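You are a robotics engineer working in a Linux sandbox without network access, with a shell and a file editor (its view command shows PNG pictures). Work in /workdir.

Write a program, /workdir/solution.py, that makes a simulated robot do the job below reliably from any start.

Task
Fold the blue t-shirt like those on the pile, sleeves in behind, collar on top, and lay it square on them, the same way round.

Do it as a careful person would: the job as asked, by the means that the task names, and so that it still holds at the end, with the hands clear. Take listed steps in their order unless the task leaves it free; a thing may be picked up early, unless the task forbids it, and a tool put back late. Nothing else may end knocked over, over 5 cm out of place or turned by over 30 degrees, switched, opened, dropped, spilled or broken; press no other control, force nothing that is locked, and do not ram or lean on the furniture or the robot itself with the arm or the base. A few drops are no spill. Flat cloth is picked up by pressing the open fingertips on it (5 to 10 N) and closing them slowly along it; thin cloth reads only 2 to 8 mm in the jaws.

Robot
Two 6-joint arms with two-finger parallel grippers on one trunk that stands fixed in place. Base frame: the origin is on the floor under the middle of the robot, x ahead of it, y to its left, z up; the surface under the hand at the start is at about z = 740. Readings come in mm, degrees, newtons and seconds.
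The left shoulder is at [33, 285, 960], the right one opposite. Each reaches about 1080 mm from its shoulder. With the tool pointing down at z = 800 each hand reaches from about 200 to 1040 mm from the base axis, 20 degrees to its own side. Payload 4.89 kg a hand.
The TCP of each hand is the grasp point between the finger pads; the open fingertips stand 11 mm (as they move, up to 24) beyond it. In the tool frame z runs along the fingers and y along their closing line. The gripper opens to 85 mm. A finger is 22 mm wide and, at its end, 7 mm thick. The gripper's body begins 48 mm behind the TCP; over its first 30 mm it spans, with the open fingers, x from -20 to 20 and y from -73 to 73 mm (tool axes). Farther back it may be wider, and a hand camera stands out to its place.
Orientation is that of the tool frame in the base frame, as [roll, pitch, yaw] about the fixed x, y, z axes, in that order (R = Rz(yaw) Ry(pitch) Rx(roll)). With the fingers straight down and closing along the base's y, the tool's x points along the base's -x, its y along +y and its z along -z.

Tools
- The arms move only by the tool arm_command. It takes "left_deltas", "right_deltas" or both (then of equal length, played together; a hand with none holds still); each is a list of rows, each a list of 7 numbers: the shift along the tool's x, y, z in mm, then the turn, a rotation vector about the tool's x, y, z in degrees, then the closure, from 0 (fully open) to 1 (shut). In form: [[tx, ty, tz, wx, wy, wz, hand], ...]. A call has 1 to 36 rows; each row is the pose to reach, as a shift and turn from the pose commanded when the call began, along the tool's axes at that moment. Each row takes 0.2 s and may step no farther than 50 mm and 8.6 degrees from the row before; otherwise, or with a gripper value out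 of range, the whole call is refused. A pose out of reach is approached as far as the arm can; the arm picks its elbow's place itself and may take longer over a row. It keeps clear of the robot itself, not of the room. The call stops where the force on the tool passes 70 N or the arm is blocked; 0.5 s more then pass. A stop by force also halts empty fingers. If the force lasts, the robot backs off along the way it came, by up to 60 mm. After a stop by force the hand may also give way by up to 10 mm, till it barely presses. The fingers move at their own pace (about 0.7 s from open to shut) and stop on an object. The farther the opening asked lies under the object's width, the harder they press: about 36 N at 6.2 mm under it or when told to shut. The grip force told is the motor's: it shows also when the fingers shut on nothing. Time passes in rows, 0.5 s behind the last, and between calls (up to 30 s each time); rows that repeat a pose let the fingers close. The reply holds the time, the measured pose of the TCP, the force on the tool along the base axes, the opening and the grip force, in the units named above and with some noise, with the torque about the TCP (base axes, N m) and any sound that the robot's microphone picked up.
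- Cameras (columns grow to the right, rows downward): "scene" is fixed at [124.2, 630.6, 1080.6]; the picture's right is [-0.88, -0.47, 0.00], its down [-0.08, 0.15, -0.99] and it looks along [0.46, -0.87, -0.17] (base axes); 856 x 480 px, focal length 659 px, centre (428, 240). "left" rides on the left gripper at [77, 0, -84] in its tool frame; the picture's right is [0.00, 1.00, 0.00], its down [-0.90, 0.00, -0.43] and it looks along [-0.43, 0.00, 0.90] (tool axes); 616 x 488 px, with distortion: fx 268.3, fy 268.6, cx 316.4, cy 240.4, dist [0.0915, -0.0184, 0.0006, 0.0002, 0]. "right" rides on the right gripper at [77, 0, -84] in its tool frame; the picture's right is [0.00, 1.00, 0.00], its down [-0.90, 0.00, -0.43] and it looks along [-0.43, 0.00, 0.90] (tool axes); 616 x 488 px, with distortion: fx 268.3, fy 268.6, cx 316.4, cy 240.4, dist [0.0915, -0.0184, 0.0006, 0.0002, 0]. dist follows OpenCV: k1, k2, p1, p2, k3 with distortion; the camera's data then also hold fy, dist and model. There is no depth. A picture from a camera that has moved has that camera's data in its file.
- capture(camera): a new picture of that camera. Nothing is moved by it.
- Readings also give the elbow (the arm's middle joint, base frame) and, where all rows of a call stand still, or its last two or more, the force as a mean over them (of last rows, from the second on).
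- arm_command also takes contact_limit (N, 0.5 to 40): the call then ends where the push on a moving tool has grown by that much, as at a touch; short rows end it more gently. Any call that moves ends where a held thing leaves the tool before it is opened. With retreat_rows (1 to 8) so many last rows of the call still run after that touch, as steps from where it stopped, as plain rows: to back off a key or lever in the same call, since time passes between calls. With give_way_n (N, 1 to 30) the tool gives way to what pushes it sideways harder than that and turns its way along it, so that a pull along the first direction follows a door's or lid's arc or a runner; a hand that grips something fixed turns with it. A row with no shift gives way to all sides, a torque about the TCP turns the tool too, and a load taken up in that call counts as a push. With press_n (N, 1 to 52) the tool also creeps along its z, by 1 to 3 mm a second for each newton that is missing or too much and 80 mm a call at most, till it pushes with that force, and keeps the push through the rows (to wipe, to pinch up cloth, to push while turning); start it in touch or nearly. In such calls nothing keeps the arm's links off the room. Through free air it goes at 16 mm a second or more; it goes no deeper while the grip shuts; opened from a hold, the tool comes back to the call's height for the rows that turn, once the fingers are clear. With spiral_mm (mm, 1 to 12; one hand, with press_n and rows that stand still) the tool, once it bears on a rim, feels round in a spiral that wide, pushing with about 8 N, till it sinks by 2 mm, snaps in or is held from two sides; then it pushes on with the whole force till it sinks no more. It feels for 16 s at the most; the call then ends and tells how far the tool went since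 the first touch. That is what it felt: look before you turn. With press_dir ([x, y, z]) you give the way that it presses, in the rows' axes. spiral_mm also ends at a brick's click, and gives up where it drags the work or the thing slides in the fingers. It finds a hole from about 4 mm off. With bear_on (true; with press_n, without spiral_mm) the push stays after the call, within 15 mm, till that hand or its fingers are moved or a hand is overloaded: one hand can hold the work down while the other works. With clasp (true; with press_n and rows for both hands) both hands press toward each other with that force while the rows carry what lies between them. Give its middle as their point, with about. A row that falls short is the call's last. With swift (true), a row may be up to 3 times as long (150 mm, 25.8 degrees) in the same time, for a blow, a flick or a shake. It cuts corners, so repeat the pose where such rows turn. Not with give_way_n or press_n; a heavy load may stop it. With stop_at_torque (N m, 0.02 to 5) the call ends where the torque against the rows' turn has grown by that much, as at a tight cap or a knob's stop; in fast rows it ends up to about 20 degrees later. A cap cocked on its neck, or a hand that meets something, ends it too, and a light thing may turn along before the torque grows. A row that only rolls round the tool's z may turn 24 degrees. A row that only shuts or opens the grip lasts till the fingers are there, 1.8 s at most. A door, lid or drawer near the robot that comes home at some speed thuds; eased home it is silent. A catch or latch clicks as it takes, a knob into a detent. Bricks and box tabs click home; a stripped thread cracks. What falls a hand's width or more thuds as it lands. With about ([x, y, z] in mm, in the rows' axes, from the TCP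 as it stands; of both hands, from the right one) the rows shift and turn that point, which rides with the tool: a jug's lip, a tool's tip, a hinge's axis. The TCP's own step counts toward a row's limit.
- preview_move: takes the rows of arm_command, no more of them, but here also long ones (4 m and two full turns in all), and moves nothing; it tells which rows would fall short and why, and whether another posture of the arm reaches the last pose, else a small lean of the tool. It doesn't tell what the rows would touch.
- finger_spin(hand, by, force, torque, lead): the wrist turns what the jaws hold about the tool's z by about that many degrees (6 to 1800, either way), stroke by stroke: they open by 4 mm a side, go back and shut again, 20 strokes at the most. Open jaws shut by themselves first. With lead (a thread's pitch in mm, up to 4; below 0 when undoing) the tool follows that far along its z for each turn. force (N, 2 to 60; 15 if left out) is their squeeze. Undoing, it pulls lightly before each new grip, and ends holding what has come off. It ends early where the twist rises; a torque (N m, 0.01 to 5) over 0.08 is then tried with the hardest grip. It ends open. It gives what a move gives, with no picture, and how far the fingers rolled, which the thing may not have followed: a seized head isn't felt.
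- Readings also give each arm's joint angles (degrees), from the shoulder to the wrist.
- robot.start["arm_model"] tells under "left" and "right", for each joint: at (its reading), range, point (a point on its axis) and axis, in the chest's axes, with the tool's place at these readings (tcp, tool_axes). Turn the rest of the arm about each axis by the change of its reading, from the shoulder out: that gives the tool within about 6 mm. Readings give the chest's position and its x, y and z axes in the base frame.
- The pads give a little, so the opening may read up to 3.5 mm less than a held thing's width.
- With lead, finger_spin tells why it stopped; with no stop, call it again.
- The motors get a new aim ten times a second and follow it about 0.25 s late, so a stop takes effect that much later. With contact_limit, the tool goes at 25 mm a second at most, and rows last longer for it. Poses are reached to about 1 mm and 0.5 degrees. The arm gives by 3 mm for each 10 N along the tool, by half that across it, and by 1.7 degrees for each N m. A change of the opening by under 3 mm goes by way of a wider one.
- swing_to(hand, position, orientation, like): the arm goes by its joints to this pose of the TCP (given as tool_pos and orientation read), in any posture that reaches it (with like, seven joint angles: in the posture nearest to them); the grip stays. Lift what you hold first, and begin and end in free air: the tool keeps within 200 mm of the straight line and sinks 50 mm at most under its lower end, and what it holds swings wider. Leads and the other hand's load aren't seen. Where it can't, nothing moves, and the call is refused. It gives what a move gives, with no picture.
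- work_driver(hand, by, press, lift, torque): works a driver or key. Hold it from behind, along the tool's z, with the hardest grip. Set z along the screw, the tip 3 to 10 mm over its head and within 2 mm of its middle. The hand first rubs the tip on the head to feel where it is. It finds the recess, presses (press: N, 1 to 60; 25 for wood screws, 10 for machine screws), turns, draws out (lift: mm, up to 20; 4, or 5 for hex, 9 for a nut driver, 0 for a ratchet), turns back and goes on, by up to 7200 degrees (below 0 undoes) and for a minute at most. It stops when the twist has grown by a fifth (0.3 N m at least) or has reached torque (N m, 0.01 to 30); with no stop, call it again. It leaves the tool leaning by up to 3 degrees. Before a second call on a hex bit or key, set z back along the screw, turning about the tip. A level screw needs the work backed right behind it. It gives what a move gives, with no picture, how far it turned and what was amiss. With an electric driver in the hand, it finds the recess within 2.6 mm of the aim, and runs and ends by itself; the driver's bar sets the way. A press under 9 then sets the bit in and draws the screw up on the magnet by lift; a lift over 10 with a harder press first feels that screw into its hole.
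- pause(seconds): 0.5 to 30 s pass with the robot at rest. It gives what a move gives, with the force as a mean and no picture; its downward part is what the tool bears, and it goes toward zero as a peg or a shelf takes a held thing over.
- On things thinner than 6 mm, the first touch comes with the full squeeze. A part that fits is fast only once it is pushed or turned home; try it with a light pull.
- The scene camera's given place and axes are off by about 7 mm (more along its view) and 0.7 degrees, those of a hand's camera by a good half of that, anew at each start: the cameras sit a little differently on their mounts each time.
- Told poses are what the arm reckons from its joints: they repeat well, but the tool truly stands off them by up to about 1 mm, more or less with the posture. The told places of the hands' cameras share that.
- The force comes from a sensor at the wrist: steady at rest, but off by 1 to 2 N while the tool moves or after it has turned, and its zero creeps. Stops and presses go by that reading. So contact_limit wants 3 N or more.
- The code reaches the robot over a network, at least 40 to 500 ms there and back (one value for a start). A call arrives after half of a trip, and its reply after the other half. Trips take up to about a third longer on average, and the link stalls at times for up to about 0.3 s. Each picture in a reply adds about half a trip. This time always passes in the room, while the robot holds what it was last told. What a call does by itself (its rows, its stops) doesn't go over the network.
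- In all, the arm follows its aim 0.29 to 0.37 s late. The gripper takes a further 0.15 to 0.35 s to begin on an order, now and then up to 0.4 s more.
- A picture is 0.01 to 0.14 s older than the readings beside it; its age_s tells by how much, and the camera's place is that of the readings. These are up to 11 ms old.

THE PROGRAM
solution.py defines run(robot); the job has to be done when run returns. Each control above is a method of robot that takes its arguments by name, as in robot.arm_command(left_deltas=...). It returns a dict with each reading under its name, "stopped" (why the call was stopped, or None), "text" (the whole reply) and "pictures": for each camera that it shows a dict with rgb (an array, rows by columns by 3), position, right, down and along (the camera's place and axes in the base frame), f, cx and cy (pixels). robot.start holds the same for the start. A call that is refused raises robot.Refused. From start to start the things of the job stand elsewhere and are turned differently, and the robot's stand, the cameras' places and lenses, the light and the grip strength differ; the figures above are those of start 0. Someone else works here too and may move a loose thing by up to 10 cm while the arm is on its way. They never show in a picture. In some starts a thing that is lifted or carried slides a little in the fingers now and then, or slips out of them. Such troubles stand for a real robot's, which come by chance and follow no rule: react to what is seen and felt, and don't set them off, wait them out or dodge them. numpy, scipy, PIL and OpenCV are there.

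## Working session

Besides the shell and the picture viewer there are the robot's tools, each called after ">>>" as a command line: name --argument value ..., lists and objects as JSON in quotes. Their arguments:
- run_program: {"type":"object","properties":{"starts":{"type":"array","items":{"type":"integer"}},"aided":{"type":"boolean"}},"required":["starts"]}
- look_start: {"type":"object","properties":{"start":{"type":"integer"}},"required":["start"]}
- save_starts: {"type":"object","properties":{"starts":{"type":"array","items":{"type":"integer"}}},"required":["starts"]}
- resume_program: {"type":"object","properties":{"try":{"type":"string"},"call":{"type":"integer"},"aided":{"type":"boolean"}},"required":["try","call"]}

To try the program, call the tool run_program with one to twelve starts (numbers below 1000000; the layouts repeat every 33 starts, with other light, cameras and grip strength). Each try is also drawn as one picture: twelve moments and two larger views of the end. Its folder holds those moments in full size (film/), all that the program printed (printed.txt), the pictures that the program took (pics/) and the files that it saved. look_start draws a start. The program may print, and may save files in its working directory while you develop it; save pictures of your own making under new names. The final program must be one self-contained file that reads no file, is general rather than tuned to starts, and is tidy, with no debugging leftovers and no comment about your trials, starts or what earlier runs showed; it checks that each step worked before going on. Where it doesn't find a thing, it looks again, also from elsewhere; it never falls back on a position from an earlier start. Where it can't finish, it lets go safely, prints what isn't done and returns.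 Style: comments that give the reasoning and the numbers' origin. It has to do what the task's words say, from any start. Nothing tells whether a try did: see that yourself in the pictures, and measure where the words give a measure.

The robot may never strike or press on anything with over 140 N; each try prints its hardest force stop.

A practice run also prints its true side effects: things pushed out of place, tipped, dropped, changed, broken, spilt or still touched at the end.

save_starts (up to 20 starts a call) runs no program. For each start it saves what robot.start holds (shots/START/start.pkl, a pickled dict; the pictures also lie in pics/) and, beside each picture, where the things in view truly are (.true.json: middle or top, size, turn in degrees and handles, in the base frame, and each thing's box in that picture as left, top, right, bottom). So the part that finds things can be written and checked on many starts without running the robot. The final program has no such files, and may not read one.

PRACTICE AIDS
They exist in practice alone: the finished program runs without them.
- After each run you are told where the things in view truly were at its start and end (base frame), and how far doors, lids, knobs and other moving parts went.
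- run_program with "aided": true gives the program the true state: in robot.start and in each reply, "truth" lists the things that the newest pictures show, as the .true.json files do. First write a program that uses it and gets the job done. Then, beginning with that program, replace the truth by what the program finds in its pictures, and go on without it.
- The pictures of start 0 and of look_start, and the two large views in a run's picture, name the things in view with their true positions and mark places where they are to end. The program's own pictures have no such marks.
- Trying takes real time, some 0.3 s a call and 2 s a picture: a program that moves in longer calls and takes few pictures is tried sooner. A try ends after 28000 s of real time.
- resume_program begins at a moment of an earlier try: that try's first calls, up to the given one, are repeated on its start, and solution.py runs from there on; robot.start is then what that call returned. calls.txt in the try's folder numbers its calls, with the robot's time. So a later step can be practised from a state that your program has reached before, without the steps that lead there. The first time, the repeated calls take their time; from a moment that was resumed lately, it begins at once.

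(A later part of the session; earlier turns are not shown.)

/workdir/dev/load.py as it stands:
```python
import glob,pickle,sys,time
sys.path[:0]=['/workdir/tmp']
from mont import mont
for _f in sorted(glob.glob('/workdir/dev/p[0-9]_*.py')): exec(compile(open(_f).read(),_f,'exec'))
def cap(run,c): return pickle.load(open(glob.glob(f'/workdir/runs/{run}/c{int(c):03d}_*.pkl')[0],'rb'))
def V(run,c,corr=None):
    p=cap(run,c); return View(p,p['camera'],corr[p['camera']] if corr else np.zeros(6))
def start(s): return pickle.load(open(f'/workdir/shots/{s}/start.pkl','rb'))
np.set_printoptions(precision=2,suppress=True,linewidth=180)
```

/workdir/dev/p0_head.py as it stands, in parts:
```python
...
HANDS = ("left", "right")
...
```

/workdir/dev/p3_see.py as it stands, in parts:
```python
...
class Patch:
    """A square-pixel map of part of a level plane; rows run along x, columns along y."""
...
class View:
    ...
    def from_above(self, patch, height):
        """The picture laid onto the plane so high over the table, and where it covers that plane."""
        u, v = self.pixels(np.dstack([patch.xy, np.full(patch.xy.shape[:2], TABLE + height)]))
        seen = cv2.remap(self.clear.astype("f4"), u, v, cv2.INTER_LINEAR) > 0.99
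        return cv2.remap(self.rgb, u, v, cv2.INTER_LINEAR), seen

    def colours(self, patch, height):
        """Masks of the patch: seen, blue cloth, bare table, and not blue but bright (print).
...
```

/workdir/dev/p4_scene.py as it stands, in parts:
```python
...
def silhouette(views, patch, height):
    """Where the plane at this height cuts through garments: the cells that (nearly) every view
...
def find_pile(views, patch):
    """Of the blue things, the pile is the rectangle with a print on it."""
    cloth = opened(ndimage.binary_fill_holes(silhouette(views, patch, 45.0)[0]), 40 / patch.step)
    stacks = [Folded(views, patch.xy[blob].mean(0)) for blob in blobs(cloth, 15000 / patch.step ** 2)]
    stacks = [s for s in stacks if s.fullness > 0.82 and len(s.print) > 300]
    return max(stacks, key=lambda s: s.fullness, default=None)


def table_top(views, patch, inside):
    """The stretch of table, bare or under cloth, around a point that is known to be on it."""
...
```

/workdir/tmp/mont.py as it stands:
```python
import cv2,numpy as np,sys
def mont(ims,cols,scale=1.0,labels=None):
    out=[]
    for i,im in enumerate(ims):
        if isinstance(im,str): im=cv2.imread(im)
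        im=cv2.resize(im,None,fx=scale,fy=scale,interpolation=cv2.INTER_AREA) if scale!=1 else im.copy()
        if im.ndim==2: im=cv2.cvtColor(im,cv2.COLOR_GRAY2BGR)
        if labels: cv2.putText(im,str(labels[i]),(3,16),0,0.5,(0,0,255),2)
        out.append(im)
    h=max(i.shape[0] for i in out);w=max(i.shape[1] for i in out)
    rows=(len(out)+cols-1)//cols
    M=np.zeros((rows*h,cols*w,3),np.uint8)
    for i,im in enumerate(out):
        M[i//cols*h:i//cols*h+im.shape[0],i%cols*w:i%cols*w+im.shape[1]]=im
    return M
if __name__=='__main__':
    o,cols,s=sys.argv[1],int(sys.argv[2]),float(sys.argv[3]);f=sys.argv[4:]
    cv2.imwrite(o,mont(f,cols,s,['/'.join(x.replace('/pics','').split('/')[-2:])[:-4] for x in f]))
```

>>> run_program --starts '[432,436,441,445,446,448,449,451,453,454,455,459]' --aided true

```text
start 432: the program ran to its end; ended at 266 s after 118 calls; force stops 0; side effects: none; picture: runs/034_start432/film.png
truly, at the start (base frame, mm): blue t-shirt middle [517.0, 12.0, 766.0], its own corners (two of the hem, then the upper outer ends) [[534.0, 3.0, 741.0], [508.0, 65.0, 741.0], [491.0, 103.0, 745.0], [573.0, -69.0, 741.0]], the middle of its top edge [531.0, 126.0, 741.0], 24% lying open; folded blue t-shirt middle [591.0, 350.0, 792.0], turned -94.0 degrees; folded blue t-shirt middle [594.0, 340.0, 771.0], turned -93.0 degrees; folded blue t-shirt middle [600.0, 344.0, 750.0], turned -96.0 degrees; touch-up case middle [785.0, -395.0, 755.0], turned -90.0 degrees; shoe brush middle [675.0, -545.0, 757.0], turned 2.0 degrees; cream jar middle [785.0, -552.0, 758.0], turned -90.0 degrees
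truly, at the end (base frame, mm): blue t-shirt middle [565.0, 354.0, 816.0], its own corners (two of the hem, then the upper outer ends) [[607.0, 433.0, 805.0], [606.0, 322.0, 804.0], [595.0, 369.0, 807.0], [623.0, 331.0, 817.0]], the middle of its top edge [705.0, 344.0, 803.0], 32% lying open; folded blue t-shirt middle [591.0, 350.0, 792.0], turned -94.0 degrees; folded blue t-shirt middle [594.0, 340.0, 771.0], turned -93.0 degrees; folded blue t-shirt middle [600.0, 344.0, 750.0], turned -96.0 degrees; touch-up case middle [785.0, -395.0, 755.0], turned -90.0 degrees; shoe brush middle [675.0, -545.0, 757.0], turned 2.0 degrees; cream jar middle [785.0, -552.0, 758.0], turned -90.0 degrees

start 436: the program ran to its end; ended at 501 s after 210 calls; force stops 0; side effects: none; picture: runs/034_start436/film.png
truly, at the start (base frame, mm): blue t-shirt middle [666.0, -31.0, 766.0], its own corners (two of the hem, then the upper outer ends) [[682.0, -20.0, 741.0], [616.0, -13.0, 741.0], [574.0, -9.0, 745.0], [765.0, -22.0, 741.0]], the middle of its top edge [574.0, 38.0, 741.0], 24% lying open; folded blue t-shirt middle [508.0, 252.0, 792.0], turned -38.0 degrees; folded blue t-shirt middle [513.0, 255.0, 771.0], turned -37.0 degrees; folded blue t-shirt middle [513.0, 263.0, 750.0], turned -40.0 degrees
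truly, at the end (base frame, mm): blue t-shirt middle [496.0, 237.0, 817.0], its own corners (two of the hem, then the upper outer ends) [[452.0, 355.0, 796.0], [575.0, 252.0, 805.0], [501.0, 286.0, 809.0], [537.0, 281.0, 810.0]], the middle of its top edge [580.0, 326.0, 804.0], 31% lying open; folded blue t-shirt middle [508.0, 251.0, 792.0], turned -38.0 degrees; folded blue t-shirt middle [513.0, 255.0, 771.0], turned -37.0 degrees; folded blue t-shirt middle [513.0, 263.0, 750.0], turned -40.0 degrees

start 441: the program ran to its end; ended at 394 s after 143 calls; force stops 0; side effects: none; picture: runs/034_start441/film.png
truly, at the start (base frame, mm): blue t-shirt middle [484.0, -65.0, 766.0], its own corners (two of the hem, then the upper outer ends) [[503.0, -63.0, 741.0], [449.0, -25.0, 741.0], [414.0, -1.0, 745.0], [574.0, -105.0, 741.0]], the middle of its top edge [437.0, 40.0, 741.0], 24% lying open; folded blue t-shirt middle [454.0, 257.0, 792.0], turned -90.0 degrees; folded blue t-shirt middle [460.0, 251.0, 771.0], turned -89.0 degrees; touch-up case middle [685.0, -495.0, 755.0], turned -90.0 degrees
truly, at the end (base frame, mm): blue t-shirt middle [719.0, -132.0, 746.0], its own corners (two of the hem, then the upper outer ends) [[633.0, 66.0, 742.0], [845.0, 49.0, 751.0], [925.0, -286.0, 749.0], [479.0, -137.0, 746.0]], the middle of its top edge [671.0, -311.0, 742.0], 86% lying open; folded blue t-shirt middle [454.0, 257.0, 792.0], turned -90.0 degrees; folded blue t-shirt middle [460.0, 251.0, 771.0], turned -89.0 degrees; folded blue t-shirt middle [463.0, 255.0, 750.0], turned -92.0 degrees; touch-up case middle [685.0, -495.0, 755.0], turned -90.0 degrees
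Setback: the shirt will not lie flat within reach.

start 445: the program ran to its end; ended at 308 s after 130 calls; force stops 0; side effects: none; picture: runs/034_start445/film.png
truly, at the start (base frame, mm): blue t-shirt middle [494.0, -42.0, 766.0], its own corners (two of the hem, then the upper outer ends) [[512.0, -47.0, 741.0], [475.0, 8.0, 741.0], [450.0, 43.0, 745.0], [565.0, -111.0, 741.0]], the middle of its top edge [486.0, 73.0, 741.0], 24% lying open; folded blue t-shirt middle [570.0, 276.0, 792.0], turned -96.0 degrees; folded blue t-shirt middle [572.0, 265.0, 771.0], turned -95.0 degrees; folded blue t-shirt middle [578.0, 268.0, 750.0], turned -98.0 degrees; touch-up case middle [735.0, -445.0, 755.0], turned -90.0 degrees
truly, at the end (base frame, mm): blue t-shirt middle [546.0, 277.0, 818.0], its own corners (two of the hem, then the upper outer ends) [[625.0, 316.0, 807.0], [612.0, 234.0, 804.0], [599.0, 312.0, 818.0], [571.0, 233.0, 827.0]], the middle of its top edge [673.0, 270.0, 804.0], 28% lying open; folded blue t-shirt middle [570.0, 276.0, 792.0], turned -96.0 degrees; folded blue t-shirt middle [572.0, 265.0, 771.0], turned -95.0 degrees; folded blue t-shirt middle [578.0, 268.0, 750.0], turned -98.0 degrees; touch-up case middle [735.0, -445.0, 755.0], turned -90.0 degrees

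start 446: the program ran to its end; ended at 728 s after 279 calls; force stops 0; side effects: none; picture: runs/034_start446/film.png
truly, at the start (base frame, mm): blue t-shirt middle [529.0, -119.0, 766.0], its own corners (two of the hem, then the upper outer ends) [[547.0, -124.0, 741.0], [510.0, -68.0, 741.0], [487.0, -34.0, 745.0], [599.0, -189.0, 741.0]], the middle of its top edge [523.0, -4.0, 741.0], 24% lying open; folded blue t-shirt middle [460.0, 124.0, 792.0], turned -94.0 degrees; folded blue t-shirt middle [463.0, 115.0, 771.0], turned -93.0 degrees; folded blue t-shirt middle [469.0, 118.0, 750.0], turned -95.0 degrees; touch-up case middle [735.0, -595.0, 755.0], turned -90.0 degrees; shoe brush middle [625.0, -745.0, 757.0], turned 2.0 degrees
truly, at the end (base frame, mm): blue t-shirt middle [452.0, 119.0, 815.0], its own corners (two of the hem, then the upper outer ends) [[531.0, 218.0, 801.0], [534.0, 67.0, 810.0], [505.0, 142.0, 813.0], [497.0, 87.0, 827.0]], the middle of its top edge [571.0, 113.0, 804.0], 31% lying open; folded blue t-shirt middle [460.0, 124.0, 792.0], turned -94.0 degrees; folded blue t-shirt middle [463.0, 115.0, 771.0], turned -93.0 degrees; folded blue t-shirt middle [469.0, 118.0, 750.0], turned -95.0 degrees; touch-up case middle [735.0, -595.0, 755.0], turned -90.0 degrees; shoe brush middle [625.0, -745.0, 757.0], turned 2.0 degrees
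Setback: the hem did not fold up to the pile's size.

start 448: the program ran to its end; ended at 397 s after 181 calls; force stops 0; side effects: none; picture: runs/034_start448/film.png
truly, at the start (base frame, mm): blue t-shirt middle [486.0, -29.0, 766.0], its own corners (two of the hem, then the upper outer ends) [[505.0, -32.0, 741.0], [460.0, 17.0, 741.0], [431.0, 48.0, 745.0], [566.0, -87.0, 741.0]], the middle of its top edge [462.0, 83.0, 741.0], 24% lying open; folded blue t-shirt middle [497.0, 243.0, 792.0], turned -100.0 degrees; folded blue t-shirt middle [499.0, 229.0, 771.0], turned -99.0 degrees; folded blue t-shirt middle [505.0, 235.0, 750.0], turned -101.0 degrees; touch-up case middle [685.0, -495.0, 755.0], turned -90.0 degrees
truly, at the end (base frame, mm): blue t-shirt middle [473.0, 247.0, 817.0], its own corners (two of the hem, then the upper outer ends) [[533.0, 300.0, 807.0], [528.0, 193.0, 804.0], [521.0, 285.0, 808.0], [510.0, 205.0, 825.0]], the middle of its top edge [609.0, 211.0, 804.0], 31% lying open; folded blue t-shirt middle [497.0, 243.0, 792.0], turned -100.0 degrees; folded blue t-shirt middle [499.0, 229.0, 771.0], turned -99.0 degrees; folded blue t-shirt middle [505.0, 235.0, 750.0], turned -101.0 degrees; touch-up case middle [685.0, -495.0, 755.0], turned -90.0 degrees

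start 449: the program ran to its end; ended at 86 s after 45 calls; force stops 0; side effects: none; picture: runs/034_start449/film.png
truly, at the start (base frame, mm): blue t-shirt middle [429.0, -45.0, 766.0], its own corners (two of the hem, then the upper outer ends) [[444.0, -56.0, 741.0], [427.0, 8.0, 741.0], [415.0, 49.0, 745.0], [472.0, -134.0, 741.0]], the middle of its top edge [459.0, 65.0, 741.0], 24% lying open; folded blue t-shirt middle [534.0, 283.0, 792.0], turned -87.0 degrees; folded blue t-shirt middle [540.0, 280.0, 771.0], turned -85.0 degrees; touch-up case middle [685.0, -445.0, 755.0], turned -90.0 degrees; cream jar middle [685.0, -602.0, 758.0], turned -90.0 degrees; shoe brush middle [575.0, -595.0, 757.0], turned 2.0 degrees; wax crayon middle [705.0, -677.0, 766.0], turned -90.0 degrees; wax crayon middle [657.0, -677.0, 766.0], turned -90.0 degrees
truly, at the end (base frame, mm): blue t-shirt middle [429.0, -45.0, 766.0], its own corners (two of the hem, then the upper outer ends) [[444.0, -56.0, 741.0], [427.0, 8.0, 741.0], [415.0, 49.0, 745.0], [472.0, -134.0, 741.0]], the middle of its top edge [459.0, 65.0, 741.0], 24% lying open; folded blue t-shirt middle [534.0, 283.0, 792.0], turned -87.0 degrees; folded blue t-shirt middle [540.0, 280.0, 771.0], turned -85.0 degrees; touch-up case middle [685.0, -445.0, 755.0], turned -90.0 degrees; cream jar middle [685.0, -602.0, 758.0], turned -90.0 degrees; shoe brush middle [575.0, -595.0, 757.0], turned 2.0 degrees; wax crayon middle [705.0, -677.0, 766.0], turned -90.0 degrees; wax crayon middle [657.0, -677.0, 766.0], turned -90.0 degrees; whitener bottle middle [820.0, -677.0, 782.0], turned -90.0 degrees
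Setback: no loose shirt is to be seen beside the pile.
Setback: no loose shirt is to be seen beside the pile.

start 451: the program ran to its end; ended at 440 s after 158 calls; force stops 0; side effects: none; picture: runs/034_start451/film.png
truly, at the start (base frame, mm): blue t-shirt middle [629.0, 281.0, 766.0], its own corners (two of the hem, then the upper outer ends) [[647.0, 285.0, 741.0], [590.0, 318.0, 741.0], [553.0, 339.0, 745.0], [722.0, 249.0, 741.0]], the middle of its top edge [572.0, 381.0, 741.0], 24% lying open; folded blue t-shirt middle [479.0, 528.0, 792.0], turned -56.0 degrees; folded blue t-shirt middle [491.0, 519.0, 771.0], turned -54.0 degrees; folded blue t-shirt middle [491.0, 528.0, 750.0], turned -57.0 degrees
truly, at the end (base frame, mm): blue t-shirt middle [468.0, 522.0, 816.0], its own corners (two of the hem, then the upper outer ends) [[457.0, 649.0, 790.0], [553.0, 526.0, 814.0], [502.0, 552.0, 822.0], [501.0, 520.0, 813.0]], the middle of its top edge [572.0, 576.0, 804.0], 32% lying open; folded blue t-shirt middle [479.0, 528.0, 792.0], turned -56.0 degrees; folded blue t-shirt middle [491.0, 519.0, 771.0], turned -54.0 degrees; folded blue t-shirt middle [491.0, 528.0, 750.0], turned -57.0 degrees

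start 453: the program ran to its end; ended at 332 s after 140 calls; force stops 0; side effects: none; picture: runs/034_start453/film.png
truly, at the start (base frame, mm): blue t-shirt middle [473.0, -185.0, 766.0], its own corners (two of the hem, then the upper outer ends) [[492.0, -185.0, 741.0], [441.0, -142.0, 741.0], [409.0, -115.0, 745.0], [559.0, -233.0, 741.0]], the middle of its top edge [435.0, -76.0, 741.0], 24% lying open; folded blue t-shirt middle [538.0, 64.0, 792.0], turned -72.0 degrees; folded blue t-shirt middle [544.0, 58.0, 771.0], turned -71.0 degrees; folded blue t-shirt middle [548.0, 68.0, 750.0], turned -74.0 degrees; touch-up case middle [685.0, -645.0, 755.0], turned -90.0 degrees
truly, at the end (base frame, mm): blue t-shirt middle [520.0, 47.0, 817.0], its own corners (two of the hem, then the upper outer ends) [[571.0, 136.0, 806.0], [611.0, -1.0, 807.0], [569.0, 89.0, 807.0], [557.0, 23.0, 817.0]], the middle of its top edge [641.0, 75.0, 804.0], 29% lying open; folded blue t-shirt middle [538.0, 64.0, 792.0], turned -72.0 degrees; folded blue t-shirt middle [544.0, 58.0, 771.0], turned -71.0 degrees; folded blue t-shirt middle [548.0, 68.0, 750.0], turned -74.0 degrees; touch-up case middle [685.0, -645.0, 755.0], turned -90.0 degrees

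start 454: the program ran to its end; ended at 330 s after 128 calls; force stops 0; side effects: none; picture: runs/034_start454/film.png
truly, at the start (base frame, mm): blue t-shirt middle [437.0, -137.0, 766.0], its own corners (two of the hem, then the upper outer ends) [[456.0, -141.0, 741.0], [415.0, -88.0, 741.0], [388.0, -56.0, 745.0], [513.0, -201.0, 741.0]], the middle of its top edge [421.0, -23.0, 741.0], 24% lying open; folded blue t-shirt middle [519.0, 173.0, 792.0], turned -92.0 degrees; folded blue t-shirt middle [523.0, 166.0, 771.0], turned -91.0 degrees; folded blue t-shirt middle [528.0, 170.0, 750.0], turned -93.0 degrees; touch-up case middle [685.0, -545.0, 755.0], turned -90.0 degrees; shoe brush middle [575.0, -695.0, 757.0], turned 2.0 degrees
truly, at the end (base frame, mm): blue t-shirt middle [496.0, 175.0, 818.0], its own corners (two of the hem, then the upper outer ends) [[560.0, 224.0, 808.0], [549.0, 137.0, 808.0], [542.0, 188.0, 804.0], [544.0, 153.0, 814.0]], the middle of its top edge [626.0, 169.0, 804.0], 30% lying open; folded blue t-shirt middle [519.0, 173.0, 792.0], turned -92.0 degrees; folded blue t-shirt middle [523.0, 166.0, 771.0], turned -91.0 degrees; folded blue t-shirt middle [528.0, 170.0, 750.0], turned -93.0 degrees; touch-up case middle [685.0, -545.0, 755.0], turned -90.0 degrees; shoe brush middle [575.0, -695.0, 757.0], turned 2.0 degrees

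start 455: the program ran to its end; ended at 389 s after 166 calls; force stops 0; side effects: none; picture: runs/034_start455/film.png
truly, at the start (base frame, mm): blue t-shirt middle [488.0, -37.0, 766.0], its own corners (two of the hem, then the upper outer ends) [[503.0, -49.0, 741.0], [490.0, 17.0, 741.0], [482.0, 58.0, 745.0], [526.0, -128.0, 741.0]], the middle of its top edge [526.0, 72.0, 741.0], 24% lying open; folded blue t-shirt middle [509.0, 235.0, 792.0], turned -103.0 degrees; folded blue t-shirt middle [510.0, 221.0, 771.0], turned -102.0 degrees; folded blue t-shirt middle [516.0, 228.0, 750.0], turned -105.0 degrees; touch-up case middle [685.0, -495.0, 755.0], turned -90.0 degrees
truly, at the end (base frame, mm): blue t-shirt middle [487.0, 241.0, 817.0], its own corners (two of the hem, then the upper outer ends) [[546.0, 266.0, 808.0], [542.0, 202.0, 807.0], [535.0, 275.0, 811.0], [531.0, 193.0, 825.0]], the middle of its top edge [614.0, 214.0, 804.0], 30% lying open; folded blue t-shirt middle [509.0, 235.0, 792.0], turned -103.0 degrees; folded blue t-shirt middle [510.0, 221.0, 771.0], turned -102.0 degrees; folded blue t-shirt middle [516.0, 228.0, 750.0], turned -105.0 degrees; touch-up case middle [685.0, -495.0, 755.0], turned -90.0 degrees
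Setback: a move fell short (stopped in row 16 (left hand): the held thing left the tool; the commanded pose is now the measured one).

start 459: the program ran to its end; ended at 303 s after 118 calls; force stops 0; side effects: none; picture: runs/034_start459/film.png
truly, at the start (base frame, mm): blue t-shirt middle [537.0, -164.0, 766.0], its own corners (two of the hem, then the upper outer ends) [[554.0, -173.0, 741.0], [528.0, -111.0, 741.0], [512.0, -72.0, 745.0], [592.0, -246.0, 741.0]], the middle of its top edge [553.0, -50.0, 741.0], 24% lying open; folded blue t-shirt middle [543.0, 168.0, 792.0], turned -89.0 degrees; folded blue t-shirt middle [549.0, 163.0, 771.0], turned -88.0 degrees; folded blue t-shirt middle [552.0, 167.0, 750.0], turned -91.0 degrees; touch-up case middle [735.0, -595.0, 755.0], turned -90.0 degrees
truly, at the end (base frame, mm): blue t-shirt middle [527.0, 173.0, 817.0], its own corners (two of the hem, then the upper outer ends) [[574.0, 246.0, 808.0], [568.0, 105.0, 804.0], [621.0, 158.0, 812.0], [597.0, 151.0, 811.0]], the middle of its top edge [662.0, 189.0, 792.0], 31% lying open; folded blue t-shirt middle [543.0, 168.0, 792.0], turned -89.0 degrees; folded blue t-shirt middle [549.0, 163.0, 771.0], turned -88.0 degrees; folded blue t-shirt middle [552.0, 167.0, 750.0], turned -91.0 degrees; touch-up case middle [735.0, -595.0, 755.0], turned -90.0 degrees
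```

```bash
cd /workdir/tmp; cat sum.py | head -30; python3 sum.py 034 | cut -c1-260
```

```text
"""sum.py run: one line per start"""
import sys,glob,re
for f in sorted(glob.glob(f'/workdir/runs/{sys.argv[1]}_start*/log.txt')):
    L=[l.strip() for l in open(f)]; out=[f.split('start')[1].split('/')[0]]; n=0
    for l in L:
        if l.startswith('#V'): out.append(l[1:].replace(' ','_'))
        if l.startswith('#shirt'):
            m=re.search(r'spread (\S+) misfit (\S+) flaw (\S+)() (\w).* L (.*) W (.*)',l); n+=1
            if m[2]!='0.0':
                if n>2: out.append(f'{m[1][1:] if m[1][0]=="0" else m[1]}/{m[3]}{"U" if m[5]=="T" else "D"}')
            elif float(m[1])<.62:
                W=eval(m[7]); out.append(('W'+' '.join(f'{-a}:{b}' for a,b in W)) if len(W)>3 else 'L'+m[6].replace(' ',''))
        if l.startswith('#width'): out.append('g'+l[8:-1].replace(' ','')) if any(o[0]=='W' for o in out) else 0
        if l.startswith('#final'): out.append(l.split("top_z")[-1][2:-3] if 'top_z' in l else l[6:])
        if l.startswith(('#why','#!')): out.append(l[:70])
        if l.startswith('#corners'): out.append(l[8:].replace(' ',''))
    out.append('retries %d'%(sum('press_n' in l for l in L)-2*sum(l.startswith('#width') for l in L)))
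    print(*out)
432 1.015/17D W96:96 96:98 94:98 97:99 95:90 g4.5,2.4 L[226,226,226] g8.0,7.3 #! faults []  844 [[85,-12],[-25,-18],[21,-4],[-15,-34]][2,-116] retries 0
436 .965/27D .923/58D .886/72D .917/50D .888/57D .984/20D W89:91 91:96 89:97 85:90 70:85 g4.4,2.9 L[214,214,206] g8.1,6.4 #! faults ['cloth sticks out by over 15 mm']  841 [[108,-50],[-53,-43],[27,-25],[-5,-43]][-12,-105] retries 0
441 .850/71D .965/34U .882/59D .924/40D .968/30D .914/47U .885/74D #! the shirt will not lie flat within reach retries 0
445 .890/73D .994/14D W83:95 83:94 83:83 83:79 72:84 g4.0,3.6 L[213,215,217] g8.1,8.1 #! faults []  844 [[48,-54],[-35,-50],[41,-29],[-40,-9]][7,-107] retries 0
446 .881/42D .996/14D 1.025/11D W102:104 104:102 99:97 97:92 85:80 g6.5,3.7 L[220,224,215] #! the hem did not fold up to the pile's size .302/219D g8.1,1.6 .225/269D g2.5,6.8 .220/274D g2.8,6.5 .282/248D g2.8,6.5 .401/174D g2.5,3.1 .729/98D g3.1,2.8 .990/13D g
448 .921/66D 1.004/16D .998/61D .786/81D 1.027/21D W88:94 90:97 91:95 96:90 89:82 g3.5,6.7 L[223,226,225] g8.0,6.4 #! faults []  843 [[62,-26],[-45,-39],[45,-17],[-36,-20]][-13,-116] retries 0
449 #! no loose shirt is to be seen beside the pile #! no loose shirt is to be seen beside the pile retries 0
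451 .742/92D .951/35D .970/21D .979/16D W87:94 94:93 97:91 100:85 99:80 g2.7,4.1 L[222,219,216] g7.6,5.1 #! faults ['cloth sticks out by over 15 mm']  839 [[114,-52],[-41,-62],[9,-35],[-17,-16]][-11,-106] retries 1
453 .969/30D .995/13D W82:92 89:95 87:93 86:87 80:76 g2.3,5.2 L[217,216,211] g7.2,6.7 #! faults []  843 [[60,-56],[-83,-51],[15,-39],[-44,-7]][-20,-103] retries 0
454 .850/62D .991/17D W93:97 94:98 91:96 85:91 76:76 g3.2,3.6 L[215,218,220] g8.3,7.9 #! faults []  843 [[53,-41],[-34,-33],[17,-24],[-18,-27]][0,-109] retries 0
455 #! a move fell short (stopped in row 16 (left hand): the held thing le .459/195D .704/144D .967/35D 1.031/15D W89:92 87:94 86:93 87:89 79:80 g3.6,4.4 L[221,225,226] g7.2,8.0 #! faults []  839 [[39,-31],[-24,-42],[45,-19],[-36,-33]][3,-109] retries 1
459 1.008/21D W84:99 83:94 81:86 81:71 76:65 g3.3,2.7 L[220,224,222] g6.3,7.2 #! faults []  844 [[77,-34],[-63,-26],[-12,-80],[-18,-55]][19,-121] retries 0
```

```bash
cd /workdir/tmp; cat fin2.py seq.py; rm -f a.png; python3 fin2.py '034*'
```

```text
"""fin2.py run: truth box of the final shirt in the true pile axes"""
exec(open('/workdir/dev/load.py').read())
import re,json
for d in sorted(glob.glob(f'/workdir/runs/{sys.argv[1]}')):
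    r=d.split('/')[-1]; L=open(d+'/log.txt').read()
    if '#final' not in L: continue
    n=int(sorted(glob.glob(d+'/c*t.pkl'))[-1].split('/')[-1][1:4]); T=cap(r,n)['truth']; t=[t for t in T if t['name']=='blue t-shirt'][0]
    p=max([t for f in glob.glob(f'/workdir/shots/{int(r[9:])%33}/pics/*.true.json') for t in json.load(open(f))['things'] if t['name'].startswith('folded')],key=lambda t:t['centre'][2]); A=Axes(p['centre'][:2],p['yaw']+90)
    I=lambda x:str(np.rint(x).astype(int).tolist()).replace(' ','')
    g=re.findall(r'g (\S+)',L[:L.rindex('#above')].split('\n')[-2])
    print(r[9:],'mid',I(A.local(t['centre'][:2])),'cor',I(A.local(np.array(t['corners'])[:,:2])),'neck',I(A.local(t['neck'][:2])),'hem',I(np.c_[A.local(np.array(t['own_corners'])[:2,:2]),np.array(t['own_corners'])[:2,2]]),int(t['top_z']),*g,re.search(r'#final (.*) full',L)[1].replace(', ',','),re.search(r'print (.*\])',L)[1].replace(', ',','))
"""seq.py out px cols picks run_startN...: the looks of runs in the shirt's own axes (picks: python slice/indices or f for the final view)"""
exec(open('/workdir/dev/load.py').read())
import json,os
px,cols=int(sys.argv[2]),int(sys.argv[3]); picks=sys.argv[4].split(',')
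class Q:
    def __init__(s,A,c,half): t=np.linspace(-half,half,px); s.c,s.half=np.array(c),half; s.xy=A.world(np.stack(np.meshgrid(-t+c[0],t+c[1]),-1))
    def px(s,uv): return np.rint(((np.array(uv)-s.c)*[-1,1]/s.half+1)/2*(px-1)).astype('i4')
ims=[];L=[]
for r in sys.argv[5:]:
    d=f'/workdir/runs/{r}/'; corr=pickle.load(open(d+'corr.pk','rb')); S=sorted(glob.glob(d+'s[0-9]*.pk')); n=int(r.split('start')[1]); tag=''.join(l[2:].strip() for l in open(d+'log.txt') if l.startswith('#V'))
    for k in picks:
        try:
            if k=='s':
                im=pickle.load(open(sorted(glob.glob(d+'c*scene.pkl'))[-1],'rb')); v=View(im,'scene'); t=max([t for f in glob.glob(f'/workdir/shots/{n%33}/pics/*.true.json') for t in json.load(open(f))['things'] if t['name'].startswith('folded')],key=lambda t:t['centre'][2]); u,w=v.pixels(np.array(t['centre'],float)); h=int(170*659/np.linalg.norm(v.position-t['centre'])); im=cv2.resize(cv2.getRectSubPix(v.rgb,(2*h,2*h),(float(u),float(w))),(px,px))
            elif k[0]=='f':
                t=max([t for f in glob.glob(f'/workdir/shots/{n%33}/pics/*.true.json') for t in json.load(open(f))['things'] if t['name'].startswith('folded')],key=lambda t:t['centre'][2])
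                c=int(sorted(glob.glob(d+'c*t.pkl'))[-4+int(k[1:] or 0)].split('/')[-1][1:4]); q=Q(Axes(t['centre'][:2],t['yaw']+90),(0,0),170); im=V(r,c,corr).from_above(q,80)[0].copy()
                for g,col in((0,(255,0,0)),(15,(255,255,0))): cv2.polylines(im,[q.px(np.array([(1,1),(1,-1),(-1,-1),(-1,1)])*[94.5+g,114.5+g])],True,col,1)
            else:
                f=S[int(k)]; s=pickle.load(open(f,'rb')); c=int(f.split('/')[-1][1:4]); A=Axes(s['origin'],s['collar']); l=A.local(s['outline']); q=Q(A,(l.min(0)+l.max(0))/2,max(np.ptp(l,axis=0).max()/2+20,170)); im=V(r,c-1,corr).from_above(q,6)[0].copy()
                for u in(-92,0,92):
                    for v in range(0,420,15): cv2.circle(im,tuple(q.px((u,v))),0,(255,0,0))
                for v in(0,222,405):
                    for u in range(-150,150,15): cv2.circle(im,tuple(q.px((u,v))),0,(255,0,0))
            g=np.percentile(im[...,2],90); im=(np.clip(im/g,0,1.05)**2*228).astype('u1')
        except IndexError: im=np.zeros((px,px,3),'u1')
        ims.append(im[...,::-1].copy()); L.append(f'{n} {tag}' if k==picks[0] else '')
cv2.imwrite(sys.argv[1],mont(ims,cols,1,L))
432 mid [2,26] cor [[-95,115],[-87,-110],[105,-86],[90,121]] neck [2,-114] hem [[84,-10,805],[-27,-17,804]] 844 7.7 6.6 [7,8] ang 1.5 [200,239] h 94 1997 [-4,26]
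436 mid [0,19] cor [[77,113],[-86,113],[-103,-84],[67,-107]] neck [-11,-103] hem [[108,-47,796],[-53,-41,805]] 841 4.4 5.6 [0,8] ang -2.0 [193,223] h 94 1819 [-6,26]
445 mid [-2,24] cor [[-74,110],[-91,-89],[83,-99],[83,108]] neck [5,-103] hem [[46,-51,807],[-37,-46,804]] 844 7.2 8.1 [1,7] ang -2.1 [180,221] h 94 1877 [4,30]
446 mid [-6,8] cor [[-100,96],[-103,-106],[96,-96],[92,107]] neck [-3,-111] hem [[99,-64,801],[-52,-78,810]] 839 6.8 6.8 [-3,0] ang 0.7 [205,220] h 91 1917 [-10,21]
448 mid [0,24] cor [[-92,109],[-91,-111],[78,-100],[92,122]] neck [-12,-116] hem [[62,-26,807],[-44,-39,804]] 843 7.7 6.4 [0,10] ang -0.9 [187,235] h 97 1907 [-9,26]
451 mid [1,12] cor [[-90,106],[-108,-98],[84,-93],[89,115]] neck [-12,-104] hem [[113,-49,790],[-43,-60,814]] 839 6.5 3.5 [1,9] ang -2.3 [204,220] h 91 2000 [-12,21]
453 mid [-11,22] cor [[77,111],[-77,121],[-115,-82],[54,-95]] neck [-21,-101] hem [[58,-54,806],[-84,-49,807]] 843 6.1 6.1 [-8,9] ang -2.9 [197,212] h 97 1767 [-10,31]
454 mid [1,23] cor [[-92,110],[-97,-88],[100,-78],[90,112]] neck [0,-107] hem [[52,-39,808],[-35,-31,808]] 843 7.2 6.8 [4,9] ang -0.5 [194,228] h 97 1831 [1,29]
455 mid [1,23] cor [[-88,110],[-73,-110],[91,-101],[86,115]] neck [3,-107] hem [[39,-29,808],[-25,-40,807]] 839 6.8 7.6 [5,10] ang 2.1 [181,235] h 94 1978 [1,24]
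459 mid [5,16] cor [[89,115],[-56,112],[-96,-97],[101,-101]] neck [19,-119] hem [[77,-32,808],[-63,-24,804]] 844 5.7 6.0 [6,3] ang -0.9 [200,231] h 94 2004 [11,22]
```

```bash
cd /workdir/tmp; rm -f a.png; python3 seq.py a.png 250 6 f,f1,s $(for n in 432 436 445 446 448 451 453 454 455 459; do echo 034_start$n; done)
```

```text
(no output)
```

View /workdir/tmp/a.png

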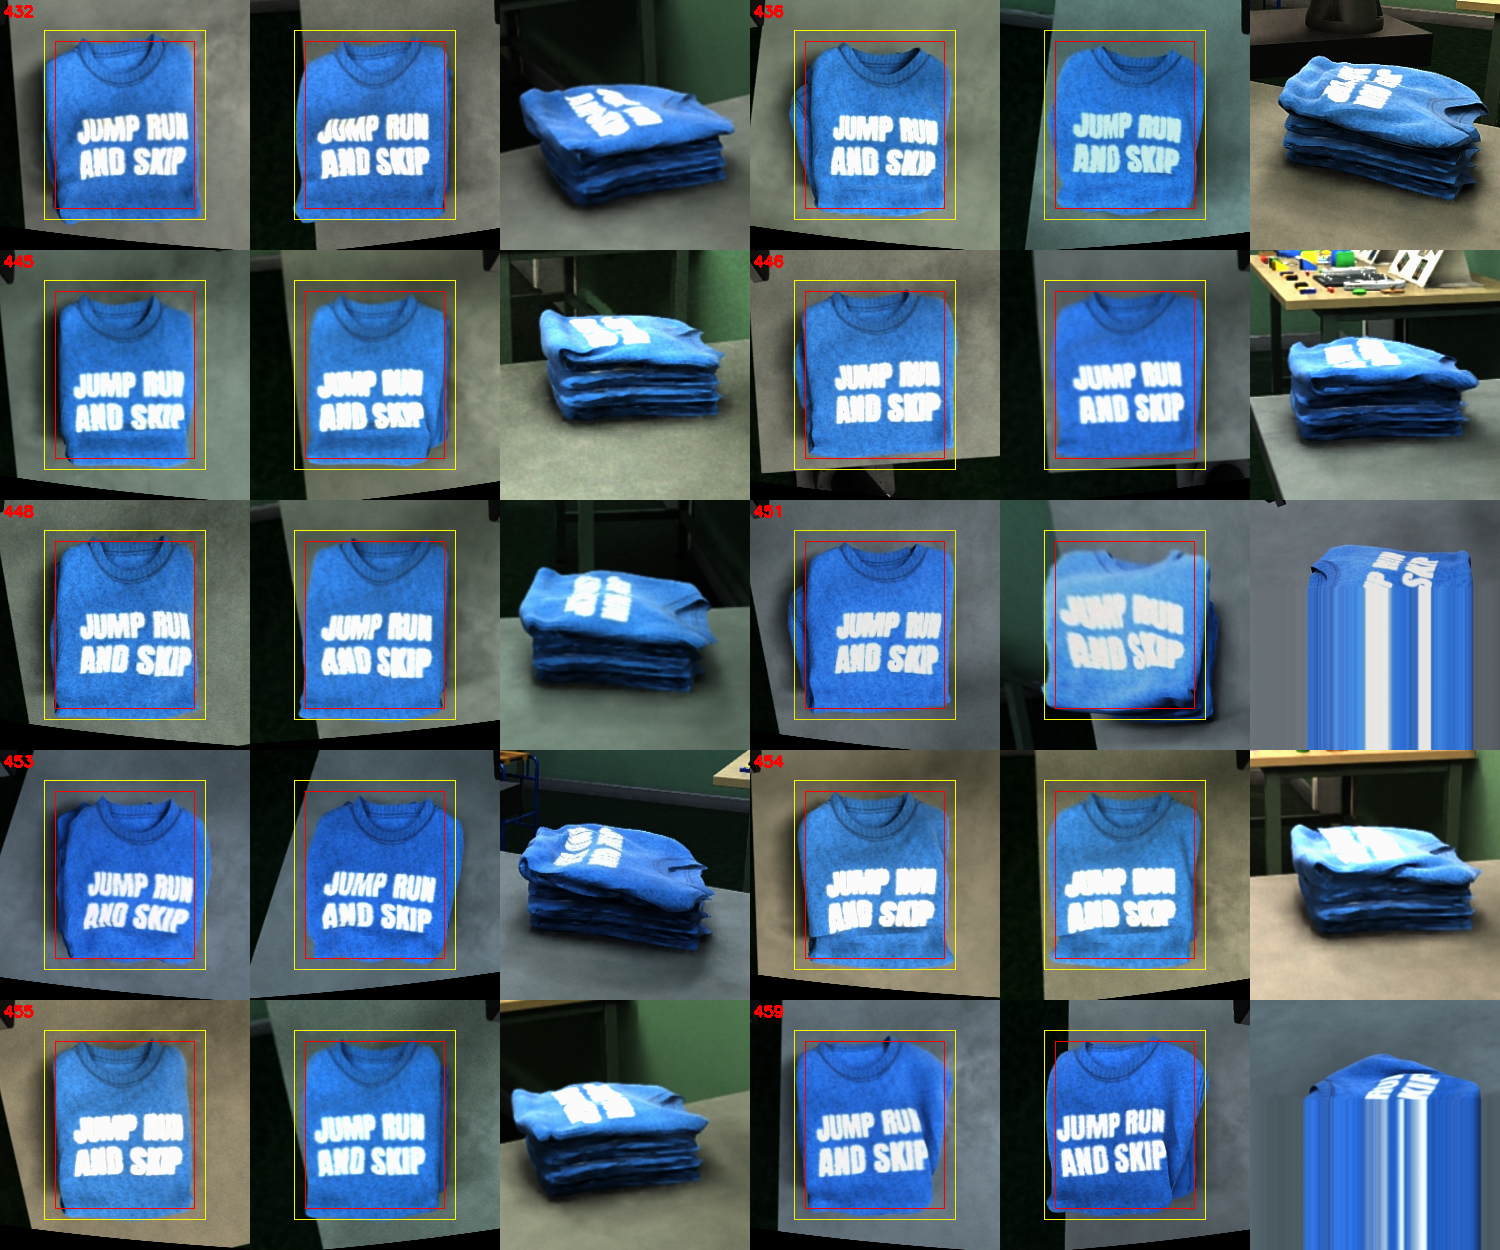

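```bash
cd /workdir/tmp; cat ../dev/load.py; cat > t.py <<'EOF'
exec(open('/workdir/dev/load.py').read())
r='034_start449'; ns=[int(f.split('/')[-1][1:4]) for f in sorted(glob.glob(f'/workdir/runs/{r}/c*t.pkl'))][:12]
z={h:np.zeros(6) for h in HANDS}; views=[V(r,n,z) for n in ns]
P=Patch((480,120),800,4.); pile=find_pile(views,P); print(pile.axes.origin,pile.size,pile.height,pile.fullness,len(pile.print))
top=table_top(views,P,pile.axes.origin)
layers=[v.colours(P,0.) for v in views]; seen=sum(l[0].astype(int) for l in layers); t=sum((l[1]|l[2]).astype(int) for l in layers)/np.maximum(seen,1)
g=lambda m:np.dstack([(m*255).astype('u1')]*3)
ims=[views[2].from_above(P,0)[0][...,::-1],g(t),g(top),g(silhouette(views,P,10.)[0])]
cv2.imwrite('a.png',np.hstack(ims))
EOF
rm -f a.png b.png; python3 t.py; python3 seq.py b.png 300 5 0,1,2,3,4,5,6,7,8 034_start441; grep -E '^#(spot|lay|taut|hold|width)' ../runs/034_start441/log.txt | cut -c1-210
```

```text
import glob,pickle,sys,time
sys.path[:0]=['/workdir/tmp']
from mont import mont
for _f in sorted(glob.glob('/workdir/dev/p[0-9]_*.py')): exec(compile(open(_f).read(),_f,'exec'))
def cap(run,c): return pickle.load(open(glob.glob(f'/workdir/runs/{run}/c{int(c):03d}_*.pkl')[0],'rb'))
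def V(run,c,corr=None):
    p=cap(run,c); return View(p,p['camera'],corr[p['camera']] if corr else np.zeros(6))
def start(s): return pickle.load(open(f'/workdir/shots/{s}/start.pkl','rb'))
np.set_printoptions(precision=2,suppress=True,linewidth=180)
[509.11 281.39] [178.31 264.26] 52 0.87600701122881 2323
#spot [670, -344] 260.0 cpu 8.6
#hold open_out 2.9 ways l0,r0 [('down', [[400, 38, 740, 46, 0, 0], [602, -115, 740, 70, 0, 0]]), ('laid', [[862, -61, 750, -36, 10, -7], [730, -290, 748, -12, 0, 0]])]
#width [3.6, 2.9]
#taut 211 272 False
#hold lay_by_side 4.1 ways r0,l0 [('down', [[479, 42, 740, 43, 0, 0], [709, 90, 741, -2, -4, 0]]), ('laid', [[873, 45, 748, -52, 0, 0], [911, -277, 748, -97, 0, 0]])]
#width [4.1, 3.1]
#taut 218 261 True
#lay B
#hold lay_by_side 2.4 ways r0,l0 [('down', [[617, 32, 740, 42, 0, 0], [503, -247, 740, -93, 0, 0]]), ('laid', [[873, 45, 748, 71, 0, 0], [911, -277, 748, -64, 0, 0]])]
#width [2.4, 2.4]
#taut 282 343 False
#lay A
#hold lay_by_side 2.3 ways r0,l0 [('down', [[615, 77, 740, 36, 0, 0], [464, -187, 740, 81, 0, 0]]), ('laid', [[873, 45, 748, 72, 0, 0], [911, -277, 748, 117, 0, 0]])]
#width [2.9, 2.4]
#taut 280 343 False
#lay B
#hold lay_by_side 30.9 ways r0,l0 [('down', [[595, 60, 740, 31, 0, 0], [487, -136, 740, 76, 0, 0]]), ('laid', [[612, 92, 748, 32, 0, 0], [467, -197, 748, 77, 0, 0]])]
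#width [2.4, 2.4]
#taut 216 344 False
#lay A
#hold lay_by_side 2.6 ways r0,l0 [('down', [[887, 22, 742, -51, 5, -6], [938, -237, 741, -96, 0, 4]]), ('laid', [[873, 47, 748, -55, 0, 0], [911, -275, 748, -100, 0, 0]])]
#width [2.4, 2.4]
#taut 249 342 False
#lay B
#hold lay_by_side 2.1 ways r0,l0 [('down', [[592, 87, 740, 32, 0, 0], [458, -146, 740, 77, 0, 0]]), ('laid', [[873, 45, 748, 68, 0, 0], [911, -277, 748, 113, 0, 0]])]
#width [3.6, 2.4]
#taut 254 343 False
#lay A
#hold lay_by_side 2.3 ways r0,l0 [('down', [[622, 72, 740, 31, 0, 0], [473, -148, 740, 76, 0, 0]]), ('laid', [[873, 46, 748, 71, 0, 0], [911, -276, 748, 116, 0, 0]])]
#width [2.9, 2.9]
#taut 251 343 False
#lay B
```

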